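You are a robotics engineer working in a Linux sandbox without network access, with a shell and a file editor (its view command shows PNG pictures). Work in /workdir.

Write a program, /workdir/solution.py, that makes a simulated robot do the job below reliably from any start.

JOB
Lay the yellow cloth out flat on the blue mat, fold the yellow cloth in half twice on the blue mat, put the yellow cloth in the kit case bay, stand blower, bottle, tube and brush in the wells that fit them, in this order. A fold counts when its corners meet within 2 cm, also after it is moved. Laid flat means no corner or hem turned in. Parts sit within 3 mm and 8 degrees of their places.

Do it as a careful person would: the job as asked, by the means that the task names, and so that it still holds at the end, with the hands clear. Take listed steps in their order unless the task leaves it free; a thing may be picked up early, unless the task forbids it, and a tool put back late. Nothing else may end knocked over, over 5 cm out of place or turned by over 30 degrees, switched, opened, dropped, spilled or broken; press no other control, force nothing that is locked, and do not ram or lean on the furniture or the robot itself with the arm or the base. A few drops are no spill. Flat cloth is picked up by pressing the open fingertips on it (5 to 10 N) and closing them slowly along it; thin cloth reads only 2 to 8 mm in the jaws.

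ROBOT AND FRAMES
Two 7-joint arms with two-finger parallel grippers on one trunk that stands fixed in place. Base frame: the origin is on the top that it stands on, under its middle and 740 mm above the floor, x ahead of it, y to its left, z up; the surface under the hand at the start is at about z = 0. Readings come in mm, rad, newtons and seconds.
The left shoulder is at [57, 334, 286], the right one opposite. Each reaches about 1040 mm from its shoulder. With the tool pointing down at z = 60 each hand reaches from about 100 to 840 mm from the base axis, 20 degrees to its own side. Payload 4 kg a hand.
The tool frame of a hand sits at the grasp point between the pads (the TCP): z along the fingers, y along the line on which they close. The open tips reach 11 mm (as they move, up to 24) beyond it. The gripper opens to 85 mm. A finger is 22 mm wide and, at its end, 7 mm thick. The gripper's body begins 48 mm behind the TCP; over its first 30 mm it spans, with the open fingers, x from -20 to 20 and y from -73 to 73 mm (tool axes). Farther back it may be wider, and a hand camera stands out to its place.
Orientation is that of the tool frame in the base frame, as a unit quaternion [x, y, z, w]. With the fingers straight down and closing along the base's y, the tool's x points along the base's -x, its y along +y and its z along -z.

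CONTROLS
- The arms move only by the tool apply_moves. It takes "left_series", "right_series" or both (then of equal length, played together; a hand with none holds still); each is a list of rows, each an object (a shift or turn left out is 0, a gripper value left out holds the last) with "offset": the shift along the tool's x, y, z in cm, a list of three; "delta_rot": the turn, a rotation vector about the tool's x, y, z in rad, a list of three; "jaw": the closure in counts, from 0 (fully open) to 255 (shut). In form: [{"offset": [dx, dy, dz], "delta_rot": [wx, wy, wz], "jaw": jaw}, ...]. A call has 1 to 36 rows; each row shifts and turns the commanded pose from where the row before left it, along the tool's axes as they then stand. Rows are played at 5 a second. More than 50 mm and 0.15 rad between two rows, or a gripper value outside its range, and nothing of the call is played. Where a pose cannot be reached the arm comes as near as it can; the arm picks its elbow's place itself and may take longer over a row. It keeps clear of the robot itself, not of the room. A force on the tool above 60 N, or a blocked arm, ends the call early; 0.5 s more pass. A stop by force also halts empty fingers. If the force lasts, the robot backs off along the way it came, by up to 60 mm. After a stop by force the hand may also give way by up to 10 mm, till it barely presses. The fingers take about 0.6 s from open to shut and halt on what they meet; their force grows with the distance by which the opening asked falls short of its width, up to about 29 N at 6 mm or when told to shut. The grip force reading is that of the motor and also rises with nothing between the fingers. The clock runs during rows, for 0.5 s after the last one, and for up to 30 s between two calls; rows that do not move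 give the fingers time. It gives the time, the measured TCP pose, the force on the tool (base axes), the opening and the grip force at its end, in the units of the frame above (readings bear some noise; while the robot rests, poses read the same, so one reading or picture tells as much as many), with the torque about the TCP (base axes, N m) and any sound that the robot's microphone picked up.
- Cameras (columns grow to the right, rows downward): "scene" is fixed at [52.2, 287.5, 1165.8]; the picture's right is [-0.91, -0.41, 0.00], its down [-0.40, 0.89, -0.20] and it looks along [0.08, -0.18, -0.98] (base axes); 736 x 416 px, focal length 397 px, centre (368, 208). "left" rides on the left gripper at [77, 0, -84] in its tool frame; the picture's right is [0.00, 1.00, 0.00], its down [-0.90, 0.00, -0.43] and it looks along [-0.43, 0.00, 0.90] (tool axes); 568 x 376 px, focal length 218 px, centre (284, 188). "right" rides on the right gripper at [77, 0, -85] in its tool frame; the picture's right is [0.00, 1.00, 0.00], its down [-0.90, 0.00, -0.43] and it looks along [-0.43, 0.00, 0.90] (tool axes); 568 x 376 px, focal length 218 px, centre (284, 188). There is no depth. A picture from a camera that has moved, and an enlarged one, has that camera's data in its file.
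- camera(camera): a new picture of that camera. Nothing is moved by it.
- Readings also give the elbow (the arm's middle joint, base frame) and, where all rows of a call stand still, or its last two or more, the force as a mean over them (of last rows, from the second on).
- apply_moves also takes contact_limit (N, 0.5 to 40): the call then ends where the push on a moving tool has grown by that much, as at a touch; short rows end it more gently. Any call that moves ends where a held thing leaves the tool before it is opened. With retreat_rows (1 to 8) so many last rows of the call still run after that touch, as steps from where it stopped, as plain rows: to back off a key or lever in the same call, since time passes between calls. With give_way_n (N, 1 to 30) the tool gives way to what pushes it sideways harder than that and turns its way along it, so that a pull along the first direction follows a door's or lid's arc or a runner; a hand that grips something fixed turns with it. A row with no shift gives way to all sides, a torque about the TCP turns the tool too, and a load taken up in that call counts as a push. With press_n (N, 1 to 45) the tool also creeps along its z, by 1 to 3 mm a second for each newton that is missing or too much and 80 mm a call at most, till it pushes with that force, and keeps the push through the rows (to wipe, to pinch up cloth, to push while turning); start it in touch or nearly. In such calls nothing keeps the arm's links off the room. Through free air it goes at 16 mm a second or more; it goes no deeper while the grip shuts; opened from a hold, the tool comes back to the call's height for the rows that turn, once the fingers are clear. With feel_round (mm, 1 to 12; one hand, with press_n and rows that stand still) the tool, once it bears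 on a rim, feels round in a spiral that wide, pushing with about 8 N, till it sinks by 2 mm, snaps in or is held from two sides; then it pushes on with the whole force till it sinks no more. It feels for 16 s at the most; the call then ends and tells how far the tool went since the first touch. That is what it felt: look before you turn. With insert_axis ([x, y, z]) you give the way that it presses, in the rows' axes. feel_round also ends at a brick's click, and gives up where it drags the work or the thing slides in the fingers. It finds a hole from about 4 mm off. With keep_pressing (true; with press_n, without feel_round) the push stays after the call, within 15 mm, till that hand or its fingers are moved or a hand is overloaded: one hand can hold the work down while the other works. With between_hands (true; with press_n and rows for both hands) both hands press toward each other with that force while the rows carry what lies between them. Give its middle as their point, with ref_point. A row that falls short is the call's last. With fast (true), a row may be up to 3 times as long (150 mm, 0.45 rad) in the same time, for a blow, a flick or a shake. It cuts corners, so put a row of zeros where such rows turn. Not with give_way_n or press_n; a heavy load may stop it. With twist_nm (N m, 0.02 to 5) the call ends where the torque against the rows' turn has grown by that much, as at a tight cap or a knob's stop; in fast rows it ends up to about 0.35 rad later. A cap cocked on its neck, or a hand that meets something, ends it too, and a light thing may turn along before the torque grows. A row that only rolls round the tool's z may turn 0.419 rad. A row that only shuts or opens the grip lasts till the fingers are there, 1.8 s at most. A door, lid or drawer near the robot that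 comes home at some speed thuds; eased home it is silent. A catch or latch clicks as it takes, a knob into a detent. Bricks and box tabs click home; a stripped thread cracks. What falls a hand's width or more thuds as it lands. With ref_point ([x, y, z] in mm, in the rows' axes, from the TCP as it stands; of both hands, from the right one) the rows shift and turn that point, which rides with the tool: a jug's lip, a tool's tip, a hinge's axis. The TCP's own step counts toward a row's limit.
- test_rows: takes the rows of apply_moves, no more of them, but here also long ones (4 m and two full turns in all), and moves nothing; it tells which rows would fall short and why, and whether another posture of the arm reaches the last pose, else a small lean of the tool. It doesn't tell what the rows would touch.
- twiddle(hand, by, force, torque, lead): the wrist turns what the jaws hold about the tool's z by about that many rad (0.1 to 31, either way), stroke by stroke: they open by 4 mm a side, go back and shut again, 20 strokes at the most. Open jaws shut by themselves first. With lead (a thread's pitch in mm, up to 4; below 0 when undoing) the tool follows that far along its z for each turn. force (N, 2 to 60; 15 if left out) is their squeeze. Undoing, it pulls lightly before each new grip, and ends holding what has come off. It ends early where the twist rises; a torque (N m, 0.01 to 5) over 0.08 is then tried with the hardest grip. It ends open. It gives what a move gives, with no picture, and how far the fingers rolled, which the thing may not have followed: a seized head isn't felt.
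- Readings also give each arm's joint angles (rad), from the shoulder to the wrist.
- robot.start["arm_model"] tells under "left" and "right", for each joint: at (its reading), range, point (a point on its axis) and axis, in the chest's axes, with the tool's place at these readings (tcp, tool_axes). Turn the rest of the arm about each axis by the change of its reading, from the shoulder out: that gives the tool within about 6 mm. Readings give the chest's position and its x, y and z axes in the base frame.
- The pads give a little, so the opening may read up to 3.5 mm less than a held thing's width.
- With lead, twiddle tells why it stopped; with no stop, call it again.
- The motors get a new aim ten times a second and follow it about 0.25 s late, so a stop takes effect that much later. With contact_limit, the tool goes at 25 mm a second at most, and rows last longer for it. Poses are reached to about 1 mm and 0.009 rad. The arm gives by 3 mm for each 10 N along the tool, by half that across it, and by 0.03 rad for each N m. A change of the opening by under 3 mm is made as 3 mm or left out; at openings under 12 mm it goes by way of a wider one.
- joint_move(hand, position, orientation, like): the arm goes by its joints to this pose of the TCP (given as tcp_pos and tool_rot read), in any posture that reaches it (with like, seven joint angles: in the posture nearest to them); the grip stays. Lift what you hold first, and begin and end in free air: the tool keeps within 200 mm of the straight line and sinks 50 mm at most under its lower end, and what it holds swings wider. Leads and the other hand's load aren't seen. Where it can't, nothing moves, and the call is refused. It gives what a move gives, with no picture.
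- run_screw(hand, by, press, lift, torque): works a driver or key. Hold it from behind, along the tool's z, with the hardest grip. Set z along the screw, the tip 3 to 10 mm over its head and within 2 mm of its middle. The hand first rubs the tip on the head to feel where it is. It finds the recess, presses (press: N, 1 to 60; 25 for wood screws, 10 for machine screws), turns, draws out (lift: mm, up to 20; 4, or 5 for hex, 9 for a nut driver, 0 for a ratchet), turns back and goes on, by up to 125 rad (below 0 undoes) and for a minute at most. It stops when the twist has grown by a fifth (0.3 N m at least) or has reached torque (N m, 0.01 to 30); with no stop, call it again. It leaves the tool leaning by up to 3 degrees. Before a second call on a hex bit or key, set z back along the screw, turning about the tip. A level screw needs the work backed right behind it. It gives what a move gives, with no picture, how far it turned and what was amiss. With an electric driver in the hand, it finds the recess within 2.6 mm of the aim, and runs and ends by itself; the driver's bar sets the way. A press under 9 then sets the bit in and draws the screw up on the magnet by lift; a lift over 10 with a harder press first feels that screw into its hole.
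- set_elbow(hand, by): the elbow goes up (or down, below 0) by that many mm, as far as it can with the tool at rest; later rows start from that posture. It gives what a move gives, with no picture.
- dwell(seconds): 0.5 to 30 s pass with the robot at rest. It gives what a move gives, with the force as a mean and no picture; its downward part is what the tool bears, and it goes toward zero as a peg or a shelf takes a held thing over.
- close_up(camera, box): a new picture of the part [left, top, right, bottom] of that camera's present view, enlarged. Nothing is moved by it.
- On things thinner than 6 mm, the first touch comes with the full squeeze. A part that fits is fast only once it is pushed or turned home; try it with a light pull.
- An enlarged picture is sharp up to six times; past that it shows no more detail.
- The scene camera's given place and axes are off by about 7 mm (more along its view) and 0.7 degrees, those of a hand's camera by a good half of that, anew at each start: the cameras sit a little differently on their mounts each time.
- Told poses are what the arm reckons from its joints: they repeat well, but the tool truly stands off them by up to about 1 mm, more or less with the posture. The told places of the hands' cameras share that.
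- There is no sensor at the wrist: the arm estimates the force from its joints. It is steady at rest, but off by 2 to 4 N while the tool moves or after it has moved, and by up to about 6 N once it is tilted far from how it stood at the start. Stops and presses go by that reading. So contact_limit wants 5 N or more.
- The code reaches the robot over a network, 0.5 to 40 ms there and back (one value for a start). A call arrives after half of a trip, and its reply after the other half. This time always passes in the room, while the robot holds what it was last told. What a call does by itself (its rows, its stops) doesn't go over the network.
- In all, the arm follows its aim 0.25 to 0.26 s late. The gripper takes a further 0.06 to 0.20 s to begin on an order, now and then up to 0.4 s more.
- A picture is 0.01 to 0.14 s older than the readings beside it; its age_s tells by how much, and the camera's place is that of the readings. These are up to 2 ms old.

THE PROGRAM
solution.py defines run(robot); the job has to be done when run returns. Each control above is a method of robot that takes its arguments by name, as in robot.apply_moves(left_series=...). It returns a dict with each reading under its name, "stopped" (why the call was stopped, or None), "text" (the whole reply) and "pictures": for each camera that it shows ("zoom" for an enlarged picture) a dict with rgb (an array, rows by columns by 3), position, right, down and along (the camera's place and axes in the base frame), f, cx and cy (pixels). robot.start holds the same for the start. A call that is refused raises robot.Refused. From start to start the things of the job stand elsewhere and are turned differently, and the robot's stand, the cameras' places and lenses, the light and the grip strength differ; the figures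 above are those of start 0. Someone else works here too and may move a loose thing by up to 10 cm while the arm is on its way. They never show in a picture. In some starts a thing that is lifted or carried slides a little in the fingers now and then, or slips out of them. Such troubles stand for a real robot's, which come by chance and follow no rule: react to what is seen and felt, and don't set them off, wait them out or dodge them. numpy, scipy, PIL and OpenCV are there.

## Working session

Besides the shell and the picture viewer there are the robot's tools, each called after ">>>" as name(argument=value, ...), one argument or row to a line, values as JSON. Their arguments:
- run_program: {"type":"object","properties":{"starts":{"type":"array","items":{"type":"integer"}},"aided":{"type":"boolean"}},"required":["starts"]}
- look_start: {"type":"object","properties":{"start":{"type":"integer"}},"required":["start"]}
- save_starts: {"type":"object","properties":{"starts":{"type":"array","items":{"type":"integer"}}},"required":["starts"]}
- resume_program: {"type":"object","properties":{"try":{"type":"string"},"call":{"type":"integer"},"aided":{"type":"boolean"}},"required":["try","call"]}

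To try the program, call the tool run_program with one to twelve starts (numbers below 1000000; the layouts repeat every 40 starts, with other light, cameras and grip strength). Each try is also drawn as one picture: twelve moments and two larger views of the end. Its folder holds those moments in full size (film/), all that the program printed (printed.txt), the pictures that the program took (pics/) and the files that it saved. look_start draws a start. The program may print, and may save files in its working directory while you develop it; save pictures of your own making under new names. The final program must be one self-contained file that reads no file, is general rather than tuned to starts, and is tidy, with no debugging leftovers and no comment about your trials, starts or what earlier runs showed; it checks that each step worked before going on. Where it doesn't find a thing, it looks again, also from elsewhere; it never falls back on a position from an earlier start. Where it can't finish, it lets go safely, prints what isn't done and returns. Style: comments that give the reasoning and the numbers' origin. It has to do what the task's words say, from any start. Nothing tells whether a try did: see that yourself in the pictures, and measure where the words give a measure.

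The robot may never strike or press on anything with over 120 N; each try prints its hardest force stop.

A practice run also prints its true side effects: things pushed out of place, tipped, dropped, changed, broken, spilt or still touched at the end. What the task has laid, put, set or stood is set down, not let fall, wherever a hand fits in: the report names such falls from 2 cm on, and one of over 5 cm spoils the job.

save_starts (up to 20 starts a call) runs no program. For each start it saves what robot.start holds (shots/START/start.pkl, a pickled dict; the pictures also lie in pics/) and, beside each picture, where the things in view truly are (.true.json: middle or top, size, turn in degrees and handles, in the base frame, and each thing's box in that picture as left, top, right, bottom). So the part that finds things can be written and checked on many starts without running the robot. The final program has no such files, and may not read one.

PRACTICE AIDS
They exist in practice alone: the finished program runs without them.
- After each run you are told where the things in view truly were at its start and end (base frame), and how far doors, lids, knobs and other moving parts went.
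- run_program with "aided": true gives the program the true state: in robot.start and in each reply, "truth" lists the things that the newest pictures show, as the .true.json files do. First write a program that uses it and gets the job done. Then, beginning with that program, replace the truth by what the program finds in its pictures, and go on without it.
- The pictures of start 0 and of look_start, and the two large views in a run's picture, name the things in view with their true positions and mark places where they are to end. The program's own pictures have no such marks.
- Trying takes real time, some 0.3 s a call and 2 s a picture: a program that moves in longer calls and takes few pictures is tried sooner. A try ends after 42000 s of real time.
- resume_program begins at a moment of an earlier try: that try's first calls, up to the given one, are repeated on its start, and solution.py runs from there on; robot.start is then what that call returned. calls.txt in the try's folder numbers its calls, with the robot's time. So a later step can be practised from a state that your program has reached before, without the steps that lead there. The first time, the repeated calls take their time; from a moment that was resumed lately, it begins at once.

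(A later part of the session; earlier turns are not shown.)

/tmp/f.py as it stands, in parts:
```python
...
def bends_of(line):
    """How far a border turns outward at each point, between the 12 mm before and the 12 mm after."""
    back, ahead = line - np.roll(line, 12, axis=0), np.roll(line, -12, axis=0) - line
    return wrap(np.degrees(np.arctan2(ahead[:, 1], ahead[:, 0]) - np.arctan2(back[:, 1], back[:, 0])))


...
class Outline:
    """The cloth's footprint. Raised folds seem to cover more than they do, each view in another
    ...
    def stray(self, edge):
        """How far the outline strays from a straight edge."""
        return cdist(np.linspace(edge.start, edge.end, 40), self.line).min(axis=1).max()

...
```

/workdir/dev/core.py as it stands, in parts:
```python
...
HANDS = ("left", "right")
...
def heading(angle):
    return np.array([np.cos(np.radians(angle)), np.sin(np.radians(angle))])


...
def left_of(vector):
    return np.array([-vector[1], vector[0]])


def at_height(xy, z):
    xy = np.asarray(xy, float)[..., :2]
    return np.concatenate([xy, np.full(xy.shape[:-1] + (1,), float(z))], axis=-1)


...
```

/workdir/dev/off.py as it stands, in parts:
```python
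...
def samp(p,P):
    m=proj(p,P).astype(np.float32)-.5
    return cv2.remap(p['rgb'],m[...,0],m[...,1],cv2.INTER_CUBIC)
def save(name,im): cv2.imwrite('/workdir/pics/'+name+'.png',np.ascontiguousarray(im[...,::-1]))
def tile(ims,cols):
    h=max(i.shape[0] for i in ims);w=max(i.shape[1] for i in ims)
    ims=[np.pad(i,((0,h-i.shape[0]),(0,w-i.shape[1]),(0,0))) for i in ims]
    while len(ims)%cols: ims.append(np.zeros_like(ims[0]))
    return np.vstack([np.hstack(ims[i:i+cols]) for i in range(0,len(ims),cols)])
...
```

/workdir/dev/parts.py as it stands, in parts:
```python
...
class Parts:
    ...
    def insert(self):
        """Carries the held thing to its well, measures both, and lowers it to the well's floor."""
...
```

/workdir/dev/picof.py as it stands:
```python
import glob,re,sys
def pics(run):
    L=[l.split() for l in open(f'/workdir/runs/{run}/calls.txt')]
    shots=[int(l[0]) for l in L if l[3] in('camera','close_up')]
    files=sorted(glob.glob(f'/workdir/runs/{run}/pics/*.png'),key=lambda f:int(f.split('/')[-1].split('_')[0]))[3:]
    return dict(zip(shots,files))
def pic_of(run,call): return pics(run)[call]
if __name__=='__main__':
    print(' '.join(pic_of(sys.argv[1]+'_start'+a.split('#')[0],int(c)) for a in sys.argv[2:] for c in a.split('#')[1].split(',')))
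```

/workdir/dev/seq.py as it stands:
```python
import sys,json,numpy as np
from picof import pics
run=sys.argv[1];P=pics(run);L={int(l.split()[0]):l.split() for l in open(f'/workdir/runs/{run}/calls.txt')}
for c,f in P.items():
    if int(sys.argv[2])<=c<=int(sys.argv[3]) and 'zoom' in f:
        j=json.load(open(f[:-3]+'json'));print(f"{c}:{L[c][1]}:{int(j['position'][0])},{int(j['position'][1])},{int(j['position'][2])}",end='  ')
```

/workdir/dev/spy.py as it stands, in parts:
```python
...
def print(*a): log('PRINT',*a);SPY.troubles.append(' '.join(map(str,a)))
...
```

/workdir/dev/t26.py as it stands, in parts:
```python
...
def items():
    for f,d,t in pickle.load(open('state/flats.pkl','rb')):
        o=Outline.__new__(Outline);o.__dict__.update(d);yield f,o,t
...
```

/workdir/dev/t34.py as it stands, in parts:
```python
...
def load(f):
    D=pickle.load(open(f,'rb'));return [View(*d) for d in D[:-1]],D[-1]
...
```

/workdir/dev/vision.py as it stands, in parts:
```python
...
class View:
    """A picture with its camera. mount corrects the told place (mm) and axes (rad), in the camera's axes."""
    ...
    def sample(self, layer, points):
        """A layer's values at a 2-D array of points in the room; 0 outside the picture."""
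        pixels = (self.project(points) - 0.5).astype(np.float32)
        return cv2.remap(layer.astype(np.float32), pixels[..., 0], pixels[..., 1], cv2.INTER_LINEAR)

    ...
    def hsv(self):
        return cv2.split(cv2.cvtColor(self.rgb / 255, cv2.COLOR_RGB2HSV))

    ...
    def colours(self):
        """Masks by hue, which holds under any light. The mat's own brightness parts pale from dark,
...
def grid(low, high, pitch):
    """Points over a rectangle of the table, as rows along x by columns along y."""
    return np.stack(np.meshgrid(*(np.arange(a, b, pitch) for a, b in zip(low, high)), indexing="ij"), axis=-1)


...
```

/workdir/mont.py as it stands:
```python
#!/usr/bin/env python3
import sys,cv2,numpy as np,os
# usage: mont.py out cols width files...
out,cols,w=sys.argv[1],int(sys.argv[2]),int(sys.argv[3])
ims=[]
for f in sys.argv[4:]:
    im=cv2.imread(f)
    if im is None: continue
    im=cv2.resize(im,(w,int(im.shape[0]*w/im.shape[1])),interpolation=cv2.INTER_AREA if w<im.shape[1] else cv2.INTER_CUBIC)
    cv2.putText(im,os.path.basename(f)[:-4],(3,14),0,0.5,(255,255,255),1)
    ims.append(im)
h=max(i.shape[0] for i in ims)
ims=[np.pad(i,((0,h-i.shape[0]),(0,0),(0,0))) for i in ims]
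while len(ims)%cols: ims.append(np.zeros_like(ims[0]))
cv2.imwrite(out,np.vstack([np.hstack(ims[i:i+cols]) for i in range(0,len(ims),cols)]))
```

```bash
cd /workdir/dev; cat > t55.py <<'EOF'
from fake import *
from picof import pics
import sys,pickle
from multiprocessing import Pool
def looks(run):
    P=pics(run);L={int(l.split()[0]):l.split() for l in open(f'/workdir/runs/{run}/calls.txt')}
    Z=[c for c in P if 'zoom' in P[c]];out=[]
    J={c:json.load(open(P[c][:-3]+'json')) for c in Z}
    for i in range(len(Z)-3):
        a,b,c,d=Z[i:i+4];p=[J[k]['position'] for k in(a,b,c,d)]
        if b==a+1 and d==c+1 and c-b<6 and all(abs(q[2]-489)<4 for q in p) and abs(p[0][0]-368)<4 and abs(p[1][0]-468)<4 and abs(p[2][0]-468)<4 and abs(p[3][0]-368)<4:
            out.append((a,float(L[a][1]),[P[k] for k in(a,b,c,d)]))
    return out
def outline(files):
    vs=[View(h,load(f),np.zeros(6)) for h,f in zip(HANDS*2,files)]
    return Outline(vs,(60,-330),(600,480))
def one(s):
    out=[f'== {s}']
    for a,t,f in looks(f'065_start{s}'):
        try:o=outline(f)
        except Trouble: continue
        b=bends_of(o.line);cs=[]
        for e in o.sides:
            g=np.linalg.norm(o.line-e.start,axis=1);cs.append(f'{g.min():.0f}/{b[g<g.min()+14].max():.0f}')
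        out.append(f'{a} {t:.0f}s A{o.area/310**2:.2f} {np.round(sorted(o.side_pairs,key=sum)).astype(int).ravel()} st{max(o.stray(e) for e in o.sides):.0f} '+(' '.join(cs) if o.area>.87*310**2 else ''))
    return '\n'.join(out)
if __name__=='__main__':
    with Pool(6) as p: print('\n'.join(p.map(one,sys.argv[1:])))
EOF
time python3 t55.py 28 30 32 34 37 39; sed -n 1,40p spy.py
```

```text
== 28
30 32s A0.18 [ 80  72 231 222] st18 
92 103s A0.17 [ 75  70 231 221] st19 
139 198s A0.38 [222  20 278 317] st40 
187 295s A0.84 [249 301 318 272] st17 
209 331s A0.91 [288 279 308 305] st6 3/75 1/78 2/84 6/69
227 360s A0.90 [287 276 305 305] st6 3/85 1/78 0/78 6/57
249 395s A0.87 [282 264 303 309] st6 0/85 1/100 1/77 6/58
264 413s A0.88 [292 262 305 304] st7 1/83 4/77 2/89 7/57
286 449s A0.87 [294 251 306 306] st11 
304 474s A0.88 [281 263 312 303] st4 3/70 0/87 2/85 4/64
333 524s A0.91 [278 295 306 305] st7 3/77 1/85 7/67 7/64
351 547s A0.93 [287 293 306 302] st6 4/102 4/89 4/75 1/75
376 600s A0.98 [302 310 308 304] st5 1/64 3/71 5/72 4/71
395 630s A1.00 [306 310 311 309] st3 1/79 1/66 2/76 1/74
415 664s A0.50 [154 154 312 310] st10 
448 716s A0.26 [153 155 159 158] st4 
463 736s A0.25 [151 154 159 159] st4 
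490 793s A0.26 [156 156 162 161] st4 
== 30
29 31s A0.15 [112  41 167 180] st24 
92 104s A0.14 [106  45 166 179] st20 
136 197s A0.54 [174 269 327 206] st30 
158 237s A0.80 [263 255 303 291] st13 
180 277s A0.98 [302 311 305 314] st14 14/49 11/70 2/76 5/95
195 293s A1.00 [304 313 313 312] st14 14/52 7/77 1/83 3/95
217 334s A0.99 [308 300 307 319] st7 7/72 3/96 6/82 5/68
232 351s A1.00 [311 302 310 317] st7 7/74 2/74 3/84 5/67
247 368s A1.00 [311 301 310 317] st7 7/70 2/78 2/88 5/68
267 402s A0.51 [156 155 312 310] st5 
299 456s A0.25 [150 152 159 158] st3 
314 475s A0.25 [148 150 159 159] st4 
330 496s A0.25 [149 150 159 159] st4 
355 542s A0.26 [153 156 160 162] st8 
== 32
30 30s A0.17 [109  49 277 203] st35 
78 75s A0.17 [119  49 281 199] st44 
122 158s A0.47 [1325  331 1694  311] st1352 
144 198s A0.60 [258 179 266 299] st20 
173 254s A0.26 [ 79 128 242 240] st27 
218 348s A0.52 [234 212 301 175] st34 
241 392s A0.86 [313 261 309 280] st34 
267 431s A0.32 [ 92 167 297 245] st65 
312 526s A0.52 [116 245 411 255] st47 
357 621s A0.75 [213 264 304 311] st30 
379 653s A0.96 [293 311 319 294] st18 5/84 18/51 12/72 11/66
397 676s A0.79 [238 286 296 286] st19 
456 784s A0.49 [109 216 372 258] st25 
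478 817s A0.96 [297 303 304 308] st15 1/79 4/92 7/76 15/43
493 832s A0.75 [240 265 282 285] st15 
538 929s A0.56 [ 99 261 345 315] st46 
560 961s A0.95 [293 302 307 304] st12 7/82 0/80 12/59 5/85
579 995s A0.98 [302 302 309 309] st6 2/80 1/76 6/59 1/75
598 1026s A0.99 [304 305 312 307] st4 1/81 1/75 4/63 1/77
614 1049s A0.99 [304 305 310 309] st6 2/80 1/77 6/60 1/76
634 1084s A0.48 [151 150 309 303] st7 
664 1136s A0.25 [151 150 157 155] st4 
679 1155s A0.24 [147 149 156 155] st5 
706 1213s A0.26 [153 154 159 158] st4 
== 34
30 33s A0.15 [101  54 179 238] st27 
92 107s A0.15 [101  54 180 239] st27 
138 192s A0.45 [153 166 357 302] st54 
202 322s A0.68 [146 298 342 294] st40 
226 363s A0.92 [300 294 303 293] st13 7/84 13/81 3/78 4/73
241 378s A0.95 [303 299 305 300] st15 4/86 15/45 4/76 4/70
263 416s A0.95 [306 299 300 306] st7 6/72 5/67 7/62 5/68
279 438s A0.93 [299 297 298 300] st7 7/67 2/65 2/66 1/68
294 455s A0.96 [301 302 301 305] st4 4/70 4/61 1/65 3/74
320 534s A0.94 [298 299 301 299] st7 7/69 6/61 5/60 4/74
339 566s A0.95 [300 299 300 303] st4 4/67 2/59 3/63 1/70
357 590s A0.95 [300 302 300 305] st3 3/71 3/61 1/64 3/70
406 706s A0.93 [282 305 302 306] st7 4/65 7/75 5/66 5/69
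422 726s A0.96 [299 303 306 301] st4 4/70 1/88 1/69 3/76
440 752s A0.97 [305 302 305 306] st3 3/69 1/80 1/71 2/75
479 866s A0.95 [301 303 297 308] st11 11/55 10/88 4/80 5/67
497 891s A0.97 [304 304 305 305] st5 5/79 5/63 2/76 3/67
517 939s A0.47 [148 149 304 303] st5 
547 991s A0.23 [142 151 153 150] st5 
562 1010s A0.23 [138 150 152 150] st5 
589 1069s A0.25 [148 158 156 154] st5 
== 37
30 29s A0.23 [144  78 211 297] st50 
91 97s A0.23 [144  79 208 298] st50 
137 191s A0.68 [229 239 254 309] st25 
161 231s A0.91 [301 287 293 299] st10 3/75 6/70 10/67 0/75
176 248s A0.91 [292 290 292 302] st4 1/76 0/75 4/63 2/76
188 255s A0.91 [293 290 293 303] st5 1/77 0/76 4/65 3/69
208 294s A0.46 [145 147 309 295] st9 
230 339s A0.47 [140 162 298 299] st13 
252 384s A0.53 [174 185 258 358] st39 
297 471s A0.65 [281 201 295 234] st13 
320 513s A0.77 [290 213 292 299] st8 
341 547s A0.90 [304 280 292 298] st11 7/71 6/74 11/72 10/98
359 571s A0.93 [302 291 303 297] st6 4/70 1/84 2/83 2/104
377 598s A0.94 [301 295 300 302] st6 3/69 0/77 2/77 2/90
397 637s A0.47 [148 148 304 303] st8 
446 752s A0.17 [ 97  72 175 213] st15 
490 842s A0.27 [101 112 316 228] st18 
542 945s A0.66 [168 250 317 301] st9 
564 978s A0.90 [294 289 292 301] st10 7/74 2/92 10/91 4/71
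582 1005s A0.93 [292 300 297 301] st4 1/72 0/85 1/97 1/75
598 1027s A0.94 [296 301 300 300] st4 3/67 1/88 1/93 0/71
613 1043s A0.94 [296 302 299 302] st3 2/65 1/86 0/92 1/71
633 1078s A0.47 [149 146 304 307] st11 
665 1132s A0.24 [149 150 150 152] st7 
680 1151s A0.24 [148 148 151 152] st7 
696 1171s A0.24 [149 148 149 152] st6 
712 1192s A0.24 [149 148 150 153] st6 
728 1212s A0.24 [149 148 150 152] st7 
744 1233s A0.24 [149 148 150 152] st7 
807 1361s A0.36 [195 206 173 291] st36 
828 1400s A0.30 [188  78 285 191] st23 
847 1429s A0.16 [ 59 177 168 139] st47 
891 1518s A0.43 [198 125 326 219] st36 
936 1620s A0.37 [200 137 352 161] st25 
958 1654s A0.84 [297 260 291 291] st16 
983 1698s A0.87 [302 258 292 302] st10 
1006 1742s A0.92 [303 289 292 304] st9 0/121 3/66 9/52 1/80
1024 1768s A0.95 [302 296 300 303] st5 1/108 2/66 5/52 1/79
1039 1784s A0.94 [302 295 300 303] st5 1/106 2/65 5/55 1/79
1057 1806s A0.94 [300 297 300 302] st6 1/97 2/73 6/52 0/83
1072 1821s A0.95 [302 297 300 304] st5 1/96 2/71 5/58 1/79
1092 1855s A0.47 [152 147 306 299] st10 
1114 1887s A0.47 [151 148 303 295] st9 
1135 1919s A0.44 [152 148 279 279] st3 
1168 1984s A0.92 [297 297 287 308] st7 7/101 3/101 5/76 6/87
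1187 2016s A0.94 [299 298 297 302] st5 0/84 2/77 2/77 0/84
1202 2032s A0.95 [300 300 297 304] st5 0/85 2/78 2/73 2/84
1226 2077s A0.92 [306 288 290 305] st8 2/88 8/77 6/57 1/73
1241 2094s A0.93 [293 303 306 291] st6 2/92 4/72 6/55 0/79
1259 2121s A0.95 [299 301 303 298] st5 1/85 3/72 5/56 1/78
1279 2151s A0.48 [152 147 309 300] st6 
1309 2201s A0.24 [148 150 161 147] st4 
== 39
31 33s A0.19 [187  87 128 342] st81 
66 61s A0.19 [ 87 104 187 294] st39 
111 143s A0.64 [249 205 243 307] st20 
133 176s A0.91 [290 302 304 290] st12 12/80 6/66 7/70 8/85
151 201s A0.99 [305 306 310 308] st3 2/75 3/64 3/68 1/80
171 254s A0.48 [146 147 312 309] st8 
213 341s A0.21 [106  89 231 227] st31 
260 416s A0.22 [ 85 113 291 222] st39 
282 460s A0.48 [204 146 273 267] st22 
304 502s A0.82 [265 264 306 290] st6 
326 534s A0.81 [275 260 301 283] st7 
350 582s A0.94 [298 303 299 303] st13 5/73 13/60 7/76 8/55
365 597s A0.96 [304 302 304 304] st13 6/76 13/62 6/79 9/47
388 636s A0.95 [310 290 305 304] st12 12/47 9/73 8/46 6/73
406 659s A0.92 [299 284 309 298] st11 11/42 8/72 8/47 5/71
431 708s A0.93 [291 305 301 303] st24 3/98 24/42 6/75 16/50
449 730s A0.96 [298 304 306 302] st12 0/94 4/83 5/77 12/54
471 770s A0.96 [310 297 303 306] st10 10/54 5/77 9/49 1/100
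486 787s A0.97 [302 304 309 301] st7 7/76 4/78 7/47 1/101
508 824s A0.96 [301 302 310 302] st12 5/78 1/80 4/75 12/47
523 840s A0.97 [302 305 307 307] st8 4/76 1/79 4/75 8/47
569 918s A0.63 [147 262 303 314] st11 
593 958s A0.97 [299 307 305 307] st12 1/79 12/45 3/79 4/70
608 972s A0.97 [299 307 306 307] st10 0/84 10/46 4/73 3/73
629 1003s A0.95 [291 308 304 306] st8 4/84 8/57 4/81 5/75
651 1038s A0.99 [304 307 308 309] st7 1/93 7/48 2/77 3/72
667 1062s A0.99 [304 307 309 309] st6 1/90 6/51 2/78 4/71
689 1100s A0.95 [297 299 299 308] st10 10/54 2/105 6/71 3/77
704 1116s A0.95 [299 299 300 308] st9 9/55 3/107 4/82 3/77
722 1144s A0.94 [294 302 300 302] st4 3/67 4/93 2/78 1/74
740 1170s A0.96 [300 304 302 305] st4 3/66 2/82 1/78 2/81
760 1218s A0.46 [139 143 312 304] st7 
791 1272s A0.24 [150 147 153 152] st2 
806 1291s A0.24 [150 149 150 150] st3 
833 1343s A0.21 [136 138 150 146] st3 
import time,pickle,os,traceback,builtins
NAMES={'blower':'air blower','bottle':'lens fluid bottle','tube':'swab tube','brush':'lens brush'}
STOP=None;DEBUG=True
class Done(Exception): pass
class Spy:
    """dev wrapper: logs notable replies and keeps the truth"""
    def __init__(s,robot):
        global SPY;SPY=s
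        s._r=robot;s.Refused=robot.Refused;s.start=dict(robot.start);s.truth={};s.clock=0;s.n=0;s.stages=[];s.troubles=[];s.k=0;s.pics=0
        s.resumed=s.start.get('clock',1)>0
        if s.resumed:
            s.start.update(s.dwell(seconds=.5))
            s.start['pictures']={c:s.camera(camera=c)['pictures'][c] for c in('scene','left','right')}
        s.note(s.start)
    def note(s,r):
        for t in r.get('truth') or []: s.truth[t['name']]=t
        s.clock=r.get('clock',s.clock)
    def __getattr__(s,k):
        f=getattr(s._r,k)
        def g(**kw):
            s.n+=1
            r=f(**kw);s.note(r)
            if k in('apply_moves','dwell','joint_move','set_elbow'):
                extra=[l[:170] for l in r['text'].split('\n') if not l.startswith(('left_','right_','chest','clock','left joints','right joints')) and 'changed by as much' not in l and 'so far' not in l]
                if extra: log('   !',extra)
            if k=='test_rows' and ('every row is in reach' not in r['text'] or 'fall short' in r['text']): log('   test:',r['text'][:260].replace('\n',' '))
            return r
        return g
    def peek(s):
        if s.truth: s.camera(camera='scene')
    def cloth(s):
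        t=s.truth.get('yellow cloth')
        return '' if t is None else f"{np.array(t['own_corners']).astype(int).tolist()} top {t['top_z']:.0f} open {t['lies_open']}".replace(', ',',')
    def spreadof(s):
        if 'yellow cloth' not in s.truth: return ''
        D=cdist(s.corners(),s.corners());pair=min(max(D[0,1],D[2,3]),max(D[0,3],D[1,2]))
        return f'MISS1 {pair:.0f}'*int(pair<80)+f' MISS2 {D.max():.0f}'*int(D.max()<140)
    def corners(s): return np.array(s.truth['yellow cloth']['own_corners'])
    def check_stop(s,c):
        if STOP and STOP(c): raise Done()
real	0m30.488s
user	0m49.343s
sys	0m5.134s
```

```bash
cd /workdir/dev; python3 seq.py 065_start37 660 765; echo; cd ..; python3 - <<'EOF'
import sys,json,subprocess
sys.path.insert(0,'dev')
from picof import pics
P=pics('065_start37')
fs=[f for c,f in P.items() if 665<=c<=765 and 'zoom' in f and (lambda p:p[2]<400 or p[0]>450)(json.load(open(f[:-3]+'json'))['position'])]
print(len(fs));subprocess.run(['python3','mont.py','pics/a.png','4','440']+fs[:24])
EOF
```

```text
665:1132.1:366,163,489  666:1132.1:468,-162,488  669:1134.0:468,163,488  670:1134.0:368,-163,488  680:1150.8:367,168,490  681:1150.8:468,-157,489  685:1155.9:467,169,489  686:1155.9:368,-157,488  696:1171.4:369,168,490  697:1171.4:467,-156,489  701:1176.7:467,169,489  702:1176.7:368,-157,488  712:1192.0:367,169,490  713:1192.0:468,-156,489  717:1197.1:467,168,489  718:1197.1:368,-156,489  728:1212.4:369,169,490  729:1212.4:467,-157,489  733:1217.6:467,169,490  734:1217.6:368,-157,489  744:1233.0:365,169,489  745:1233.0:468,-157,488  749:1238.1:467,169,489  750:1238.1:368,-157,489  755:1248.9:403,139,179  756:1248.9:428,-149,172  764:1262.9:404,151,179  765:1262.9:427,-143,172  
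16
```

View /workdir/pics/a.png

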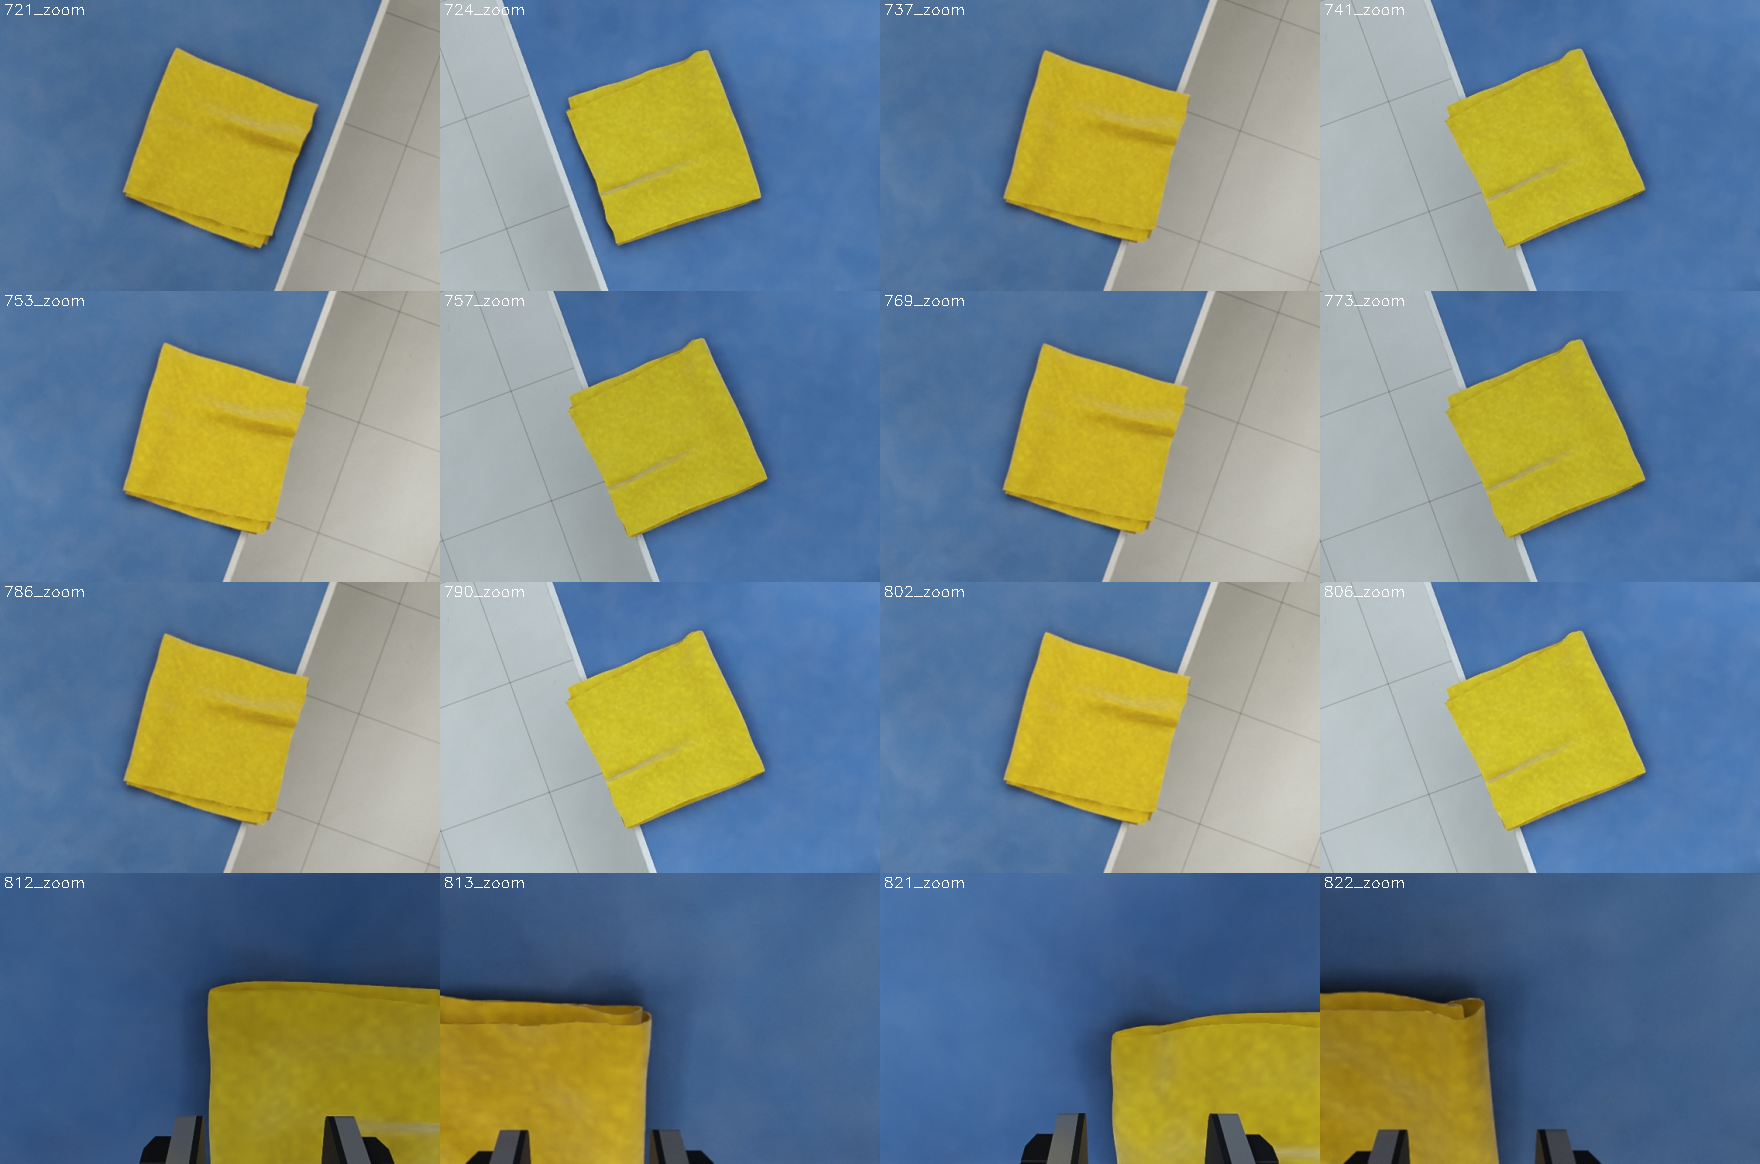

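```bash
cd /workdir/dev; cat > t56.py <<'EOF'
from fake import *
from picof import pics
import glob,os
ims=[]
for d in sorted(glob.glob('/workdir/runs/06[145]_start*')):
    run=os.path.basename(d);P=pics(run)
    for c,f in P.items():
        if 'zoom' not in f: continue
        j=json.load(open(f[:-3]+'json'));p=j['position']
        if not(160<p[2]<170 and p[0]>515 and p[1]<-100): continue
        v=View('right',load(f),np.zeros(6));brink=p[0]-34
        steps,lanes=np.arange(50,-50,-.5),np.arange(-8,9,4)[:,None,None];ahead,aside=heading(0),-heading(90)
        guess=np.array([brink+15,p[1]+78])
        yellow=lambda s:v.sample(v.colours['yellow'],at_height(s,2))>.5
        fy=lambda st,w:np.median(steps[np.argmax(yellow(st+lanes*left_of(w)+steps[:,None]*w),axis=1)])
        out=fy(guess-55*aside,ahead);over=fy(guess+(out-20)*ahead,aside);out=fy(guess+(over-20)*aside,ahead);cn=guess+out*ahead+over*aside
        g=at_height(grid(cn+(-50,-10),cn+(10,50),.4)[::-1,::-1],2)
        im=np.ascontiguousarray(samp(v.picture,g))
        inner=at_height(grid(cn+(-26,9),cn+(-5,36),.5),2);val=v.sample(v.hsv[2],inner);ye=v.sample(v.colours['yellow'],inner)>.5
        val=ndimage.gaussian_filter(val,1.5);sh=np.percentile(val,1)/np.median(val)
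        cv2.putText(im,f'{run[1:3]}_{run[9:]}#{c} {sh:.2f}',(2,12),0,.42,(255,0,0),1);ims.append(im)
save('a',tile(ims,12));print(len(ims))
EOF
python3 t56.py
```

```text
72
```

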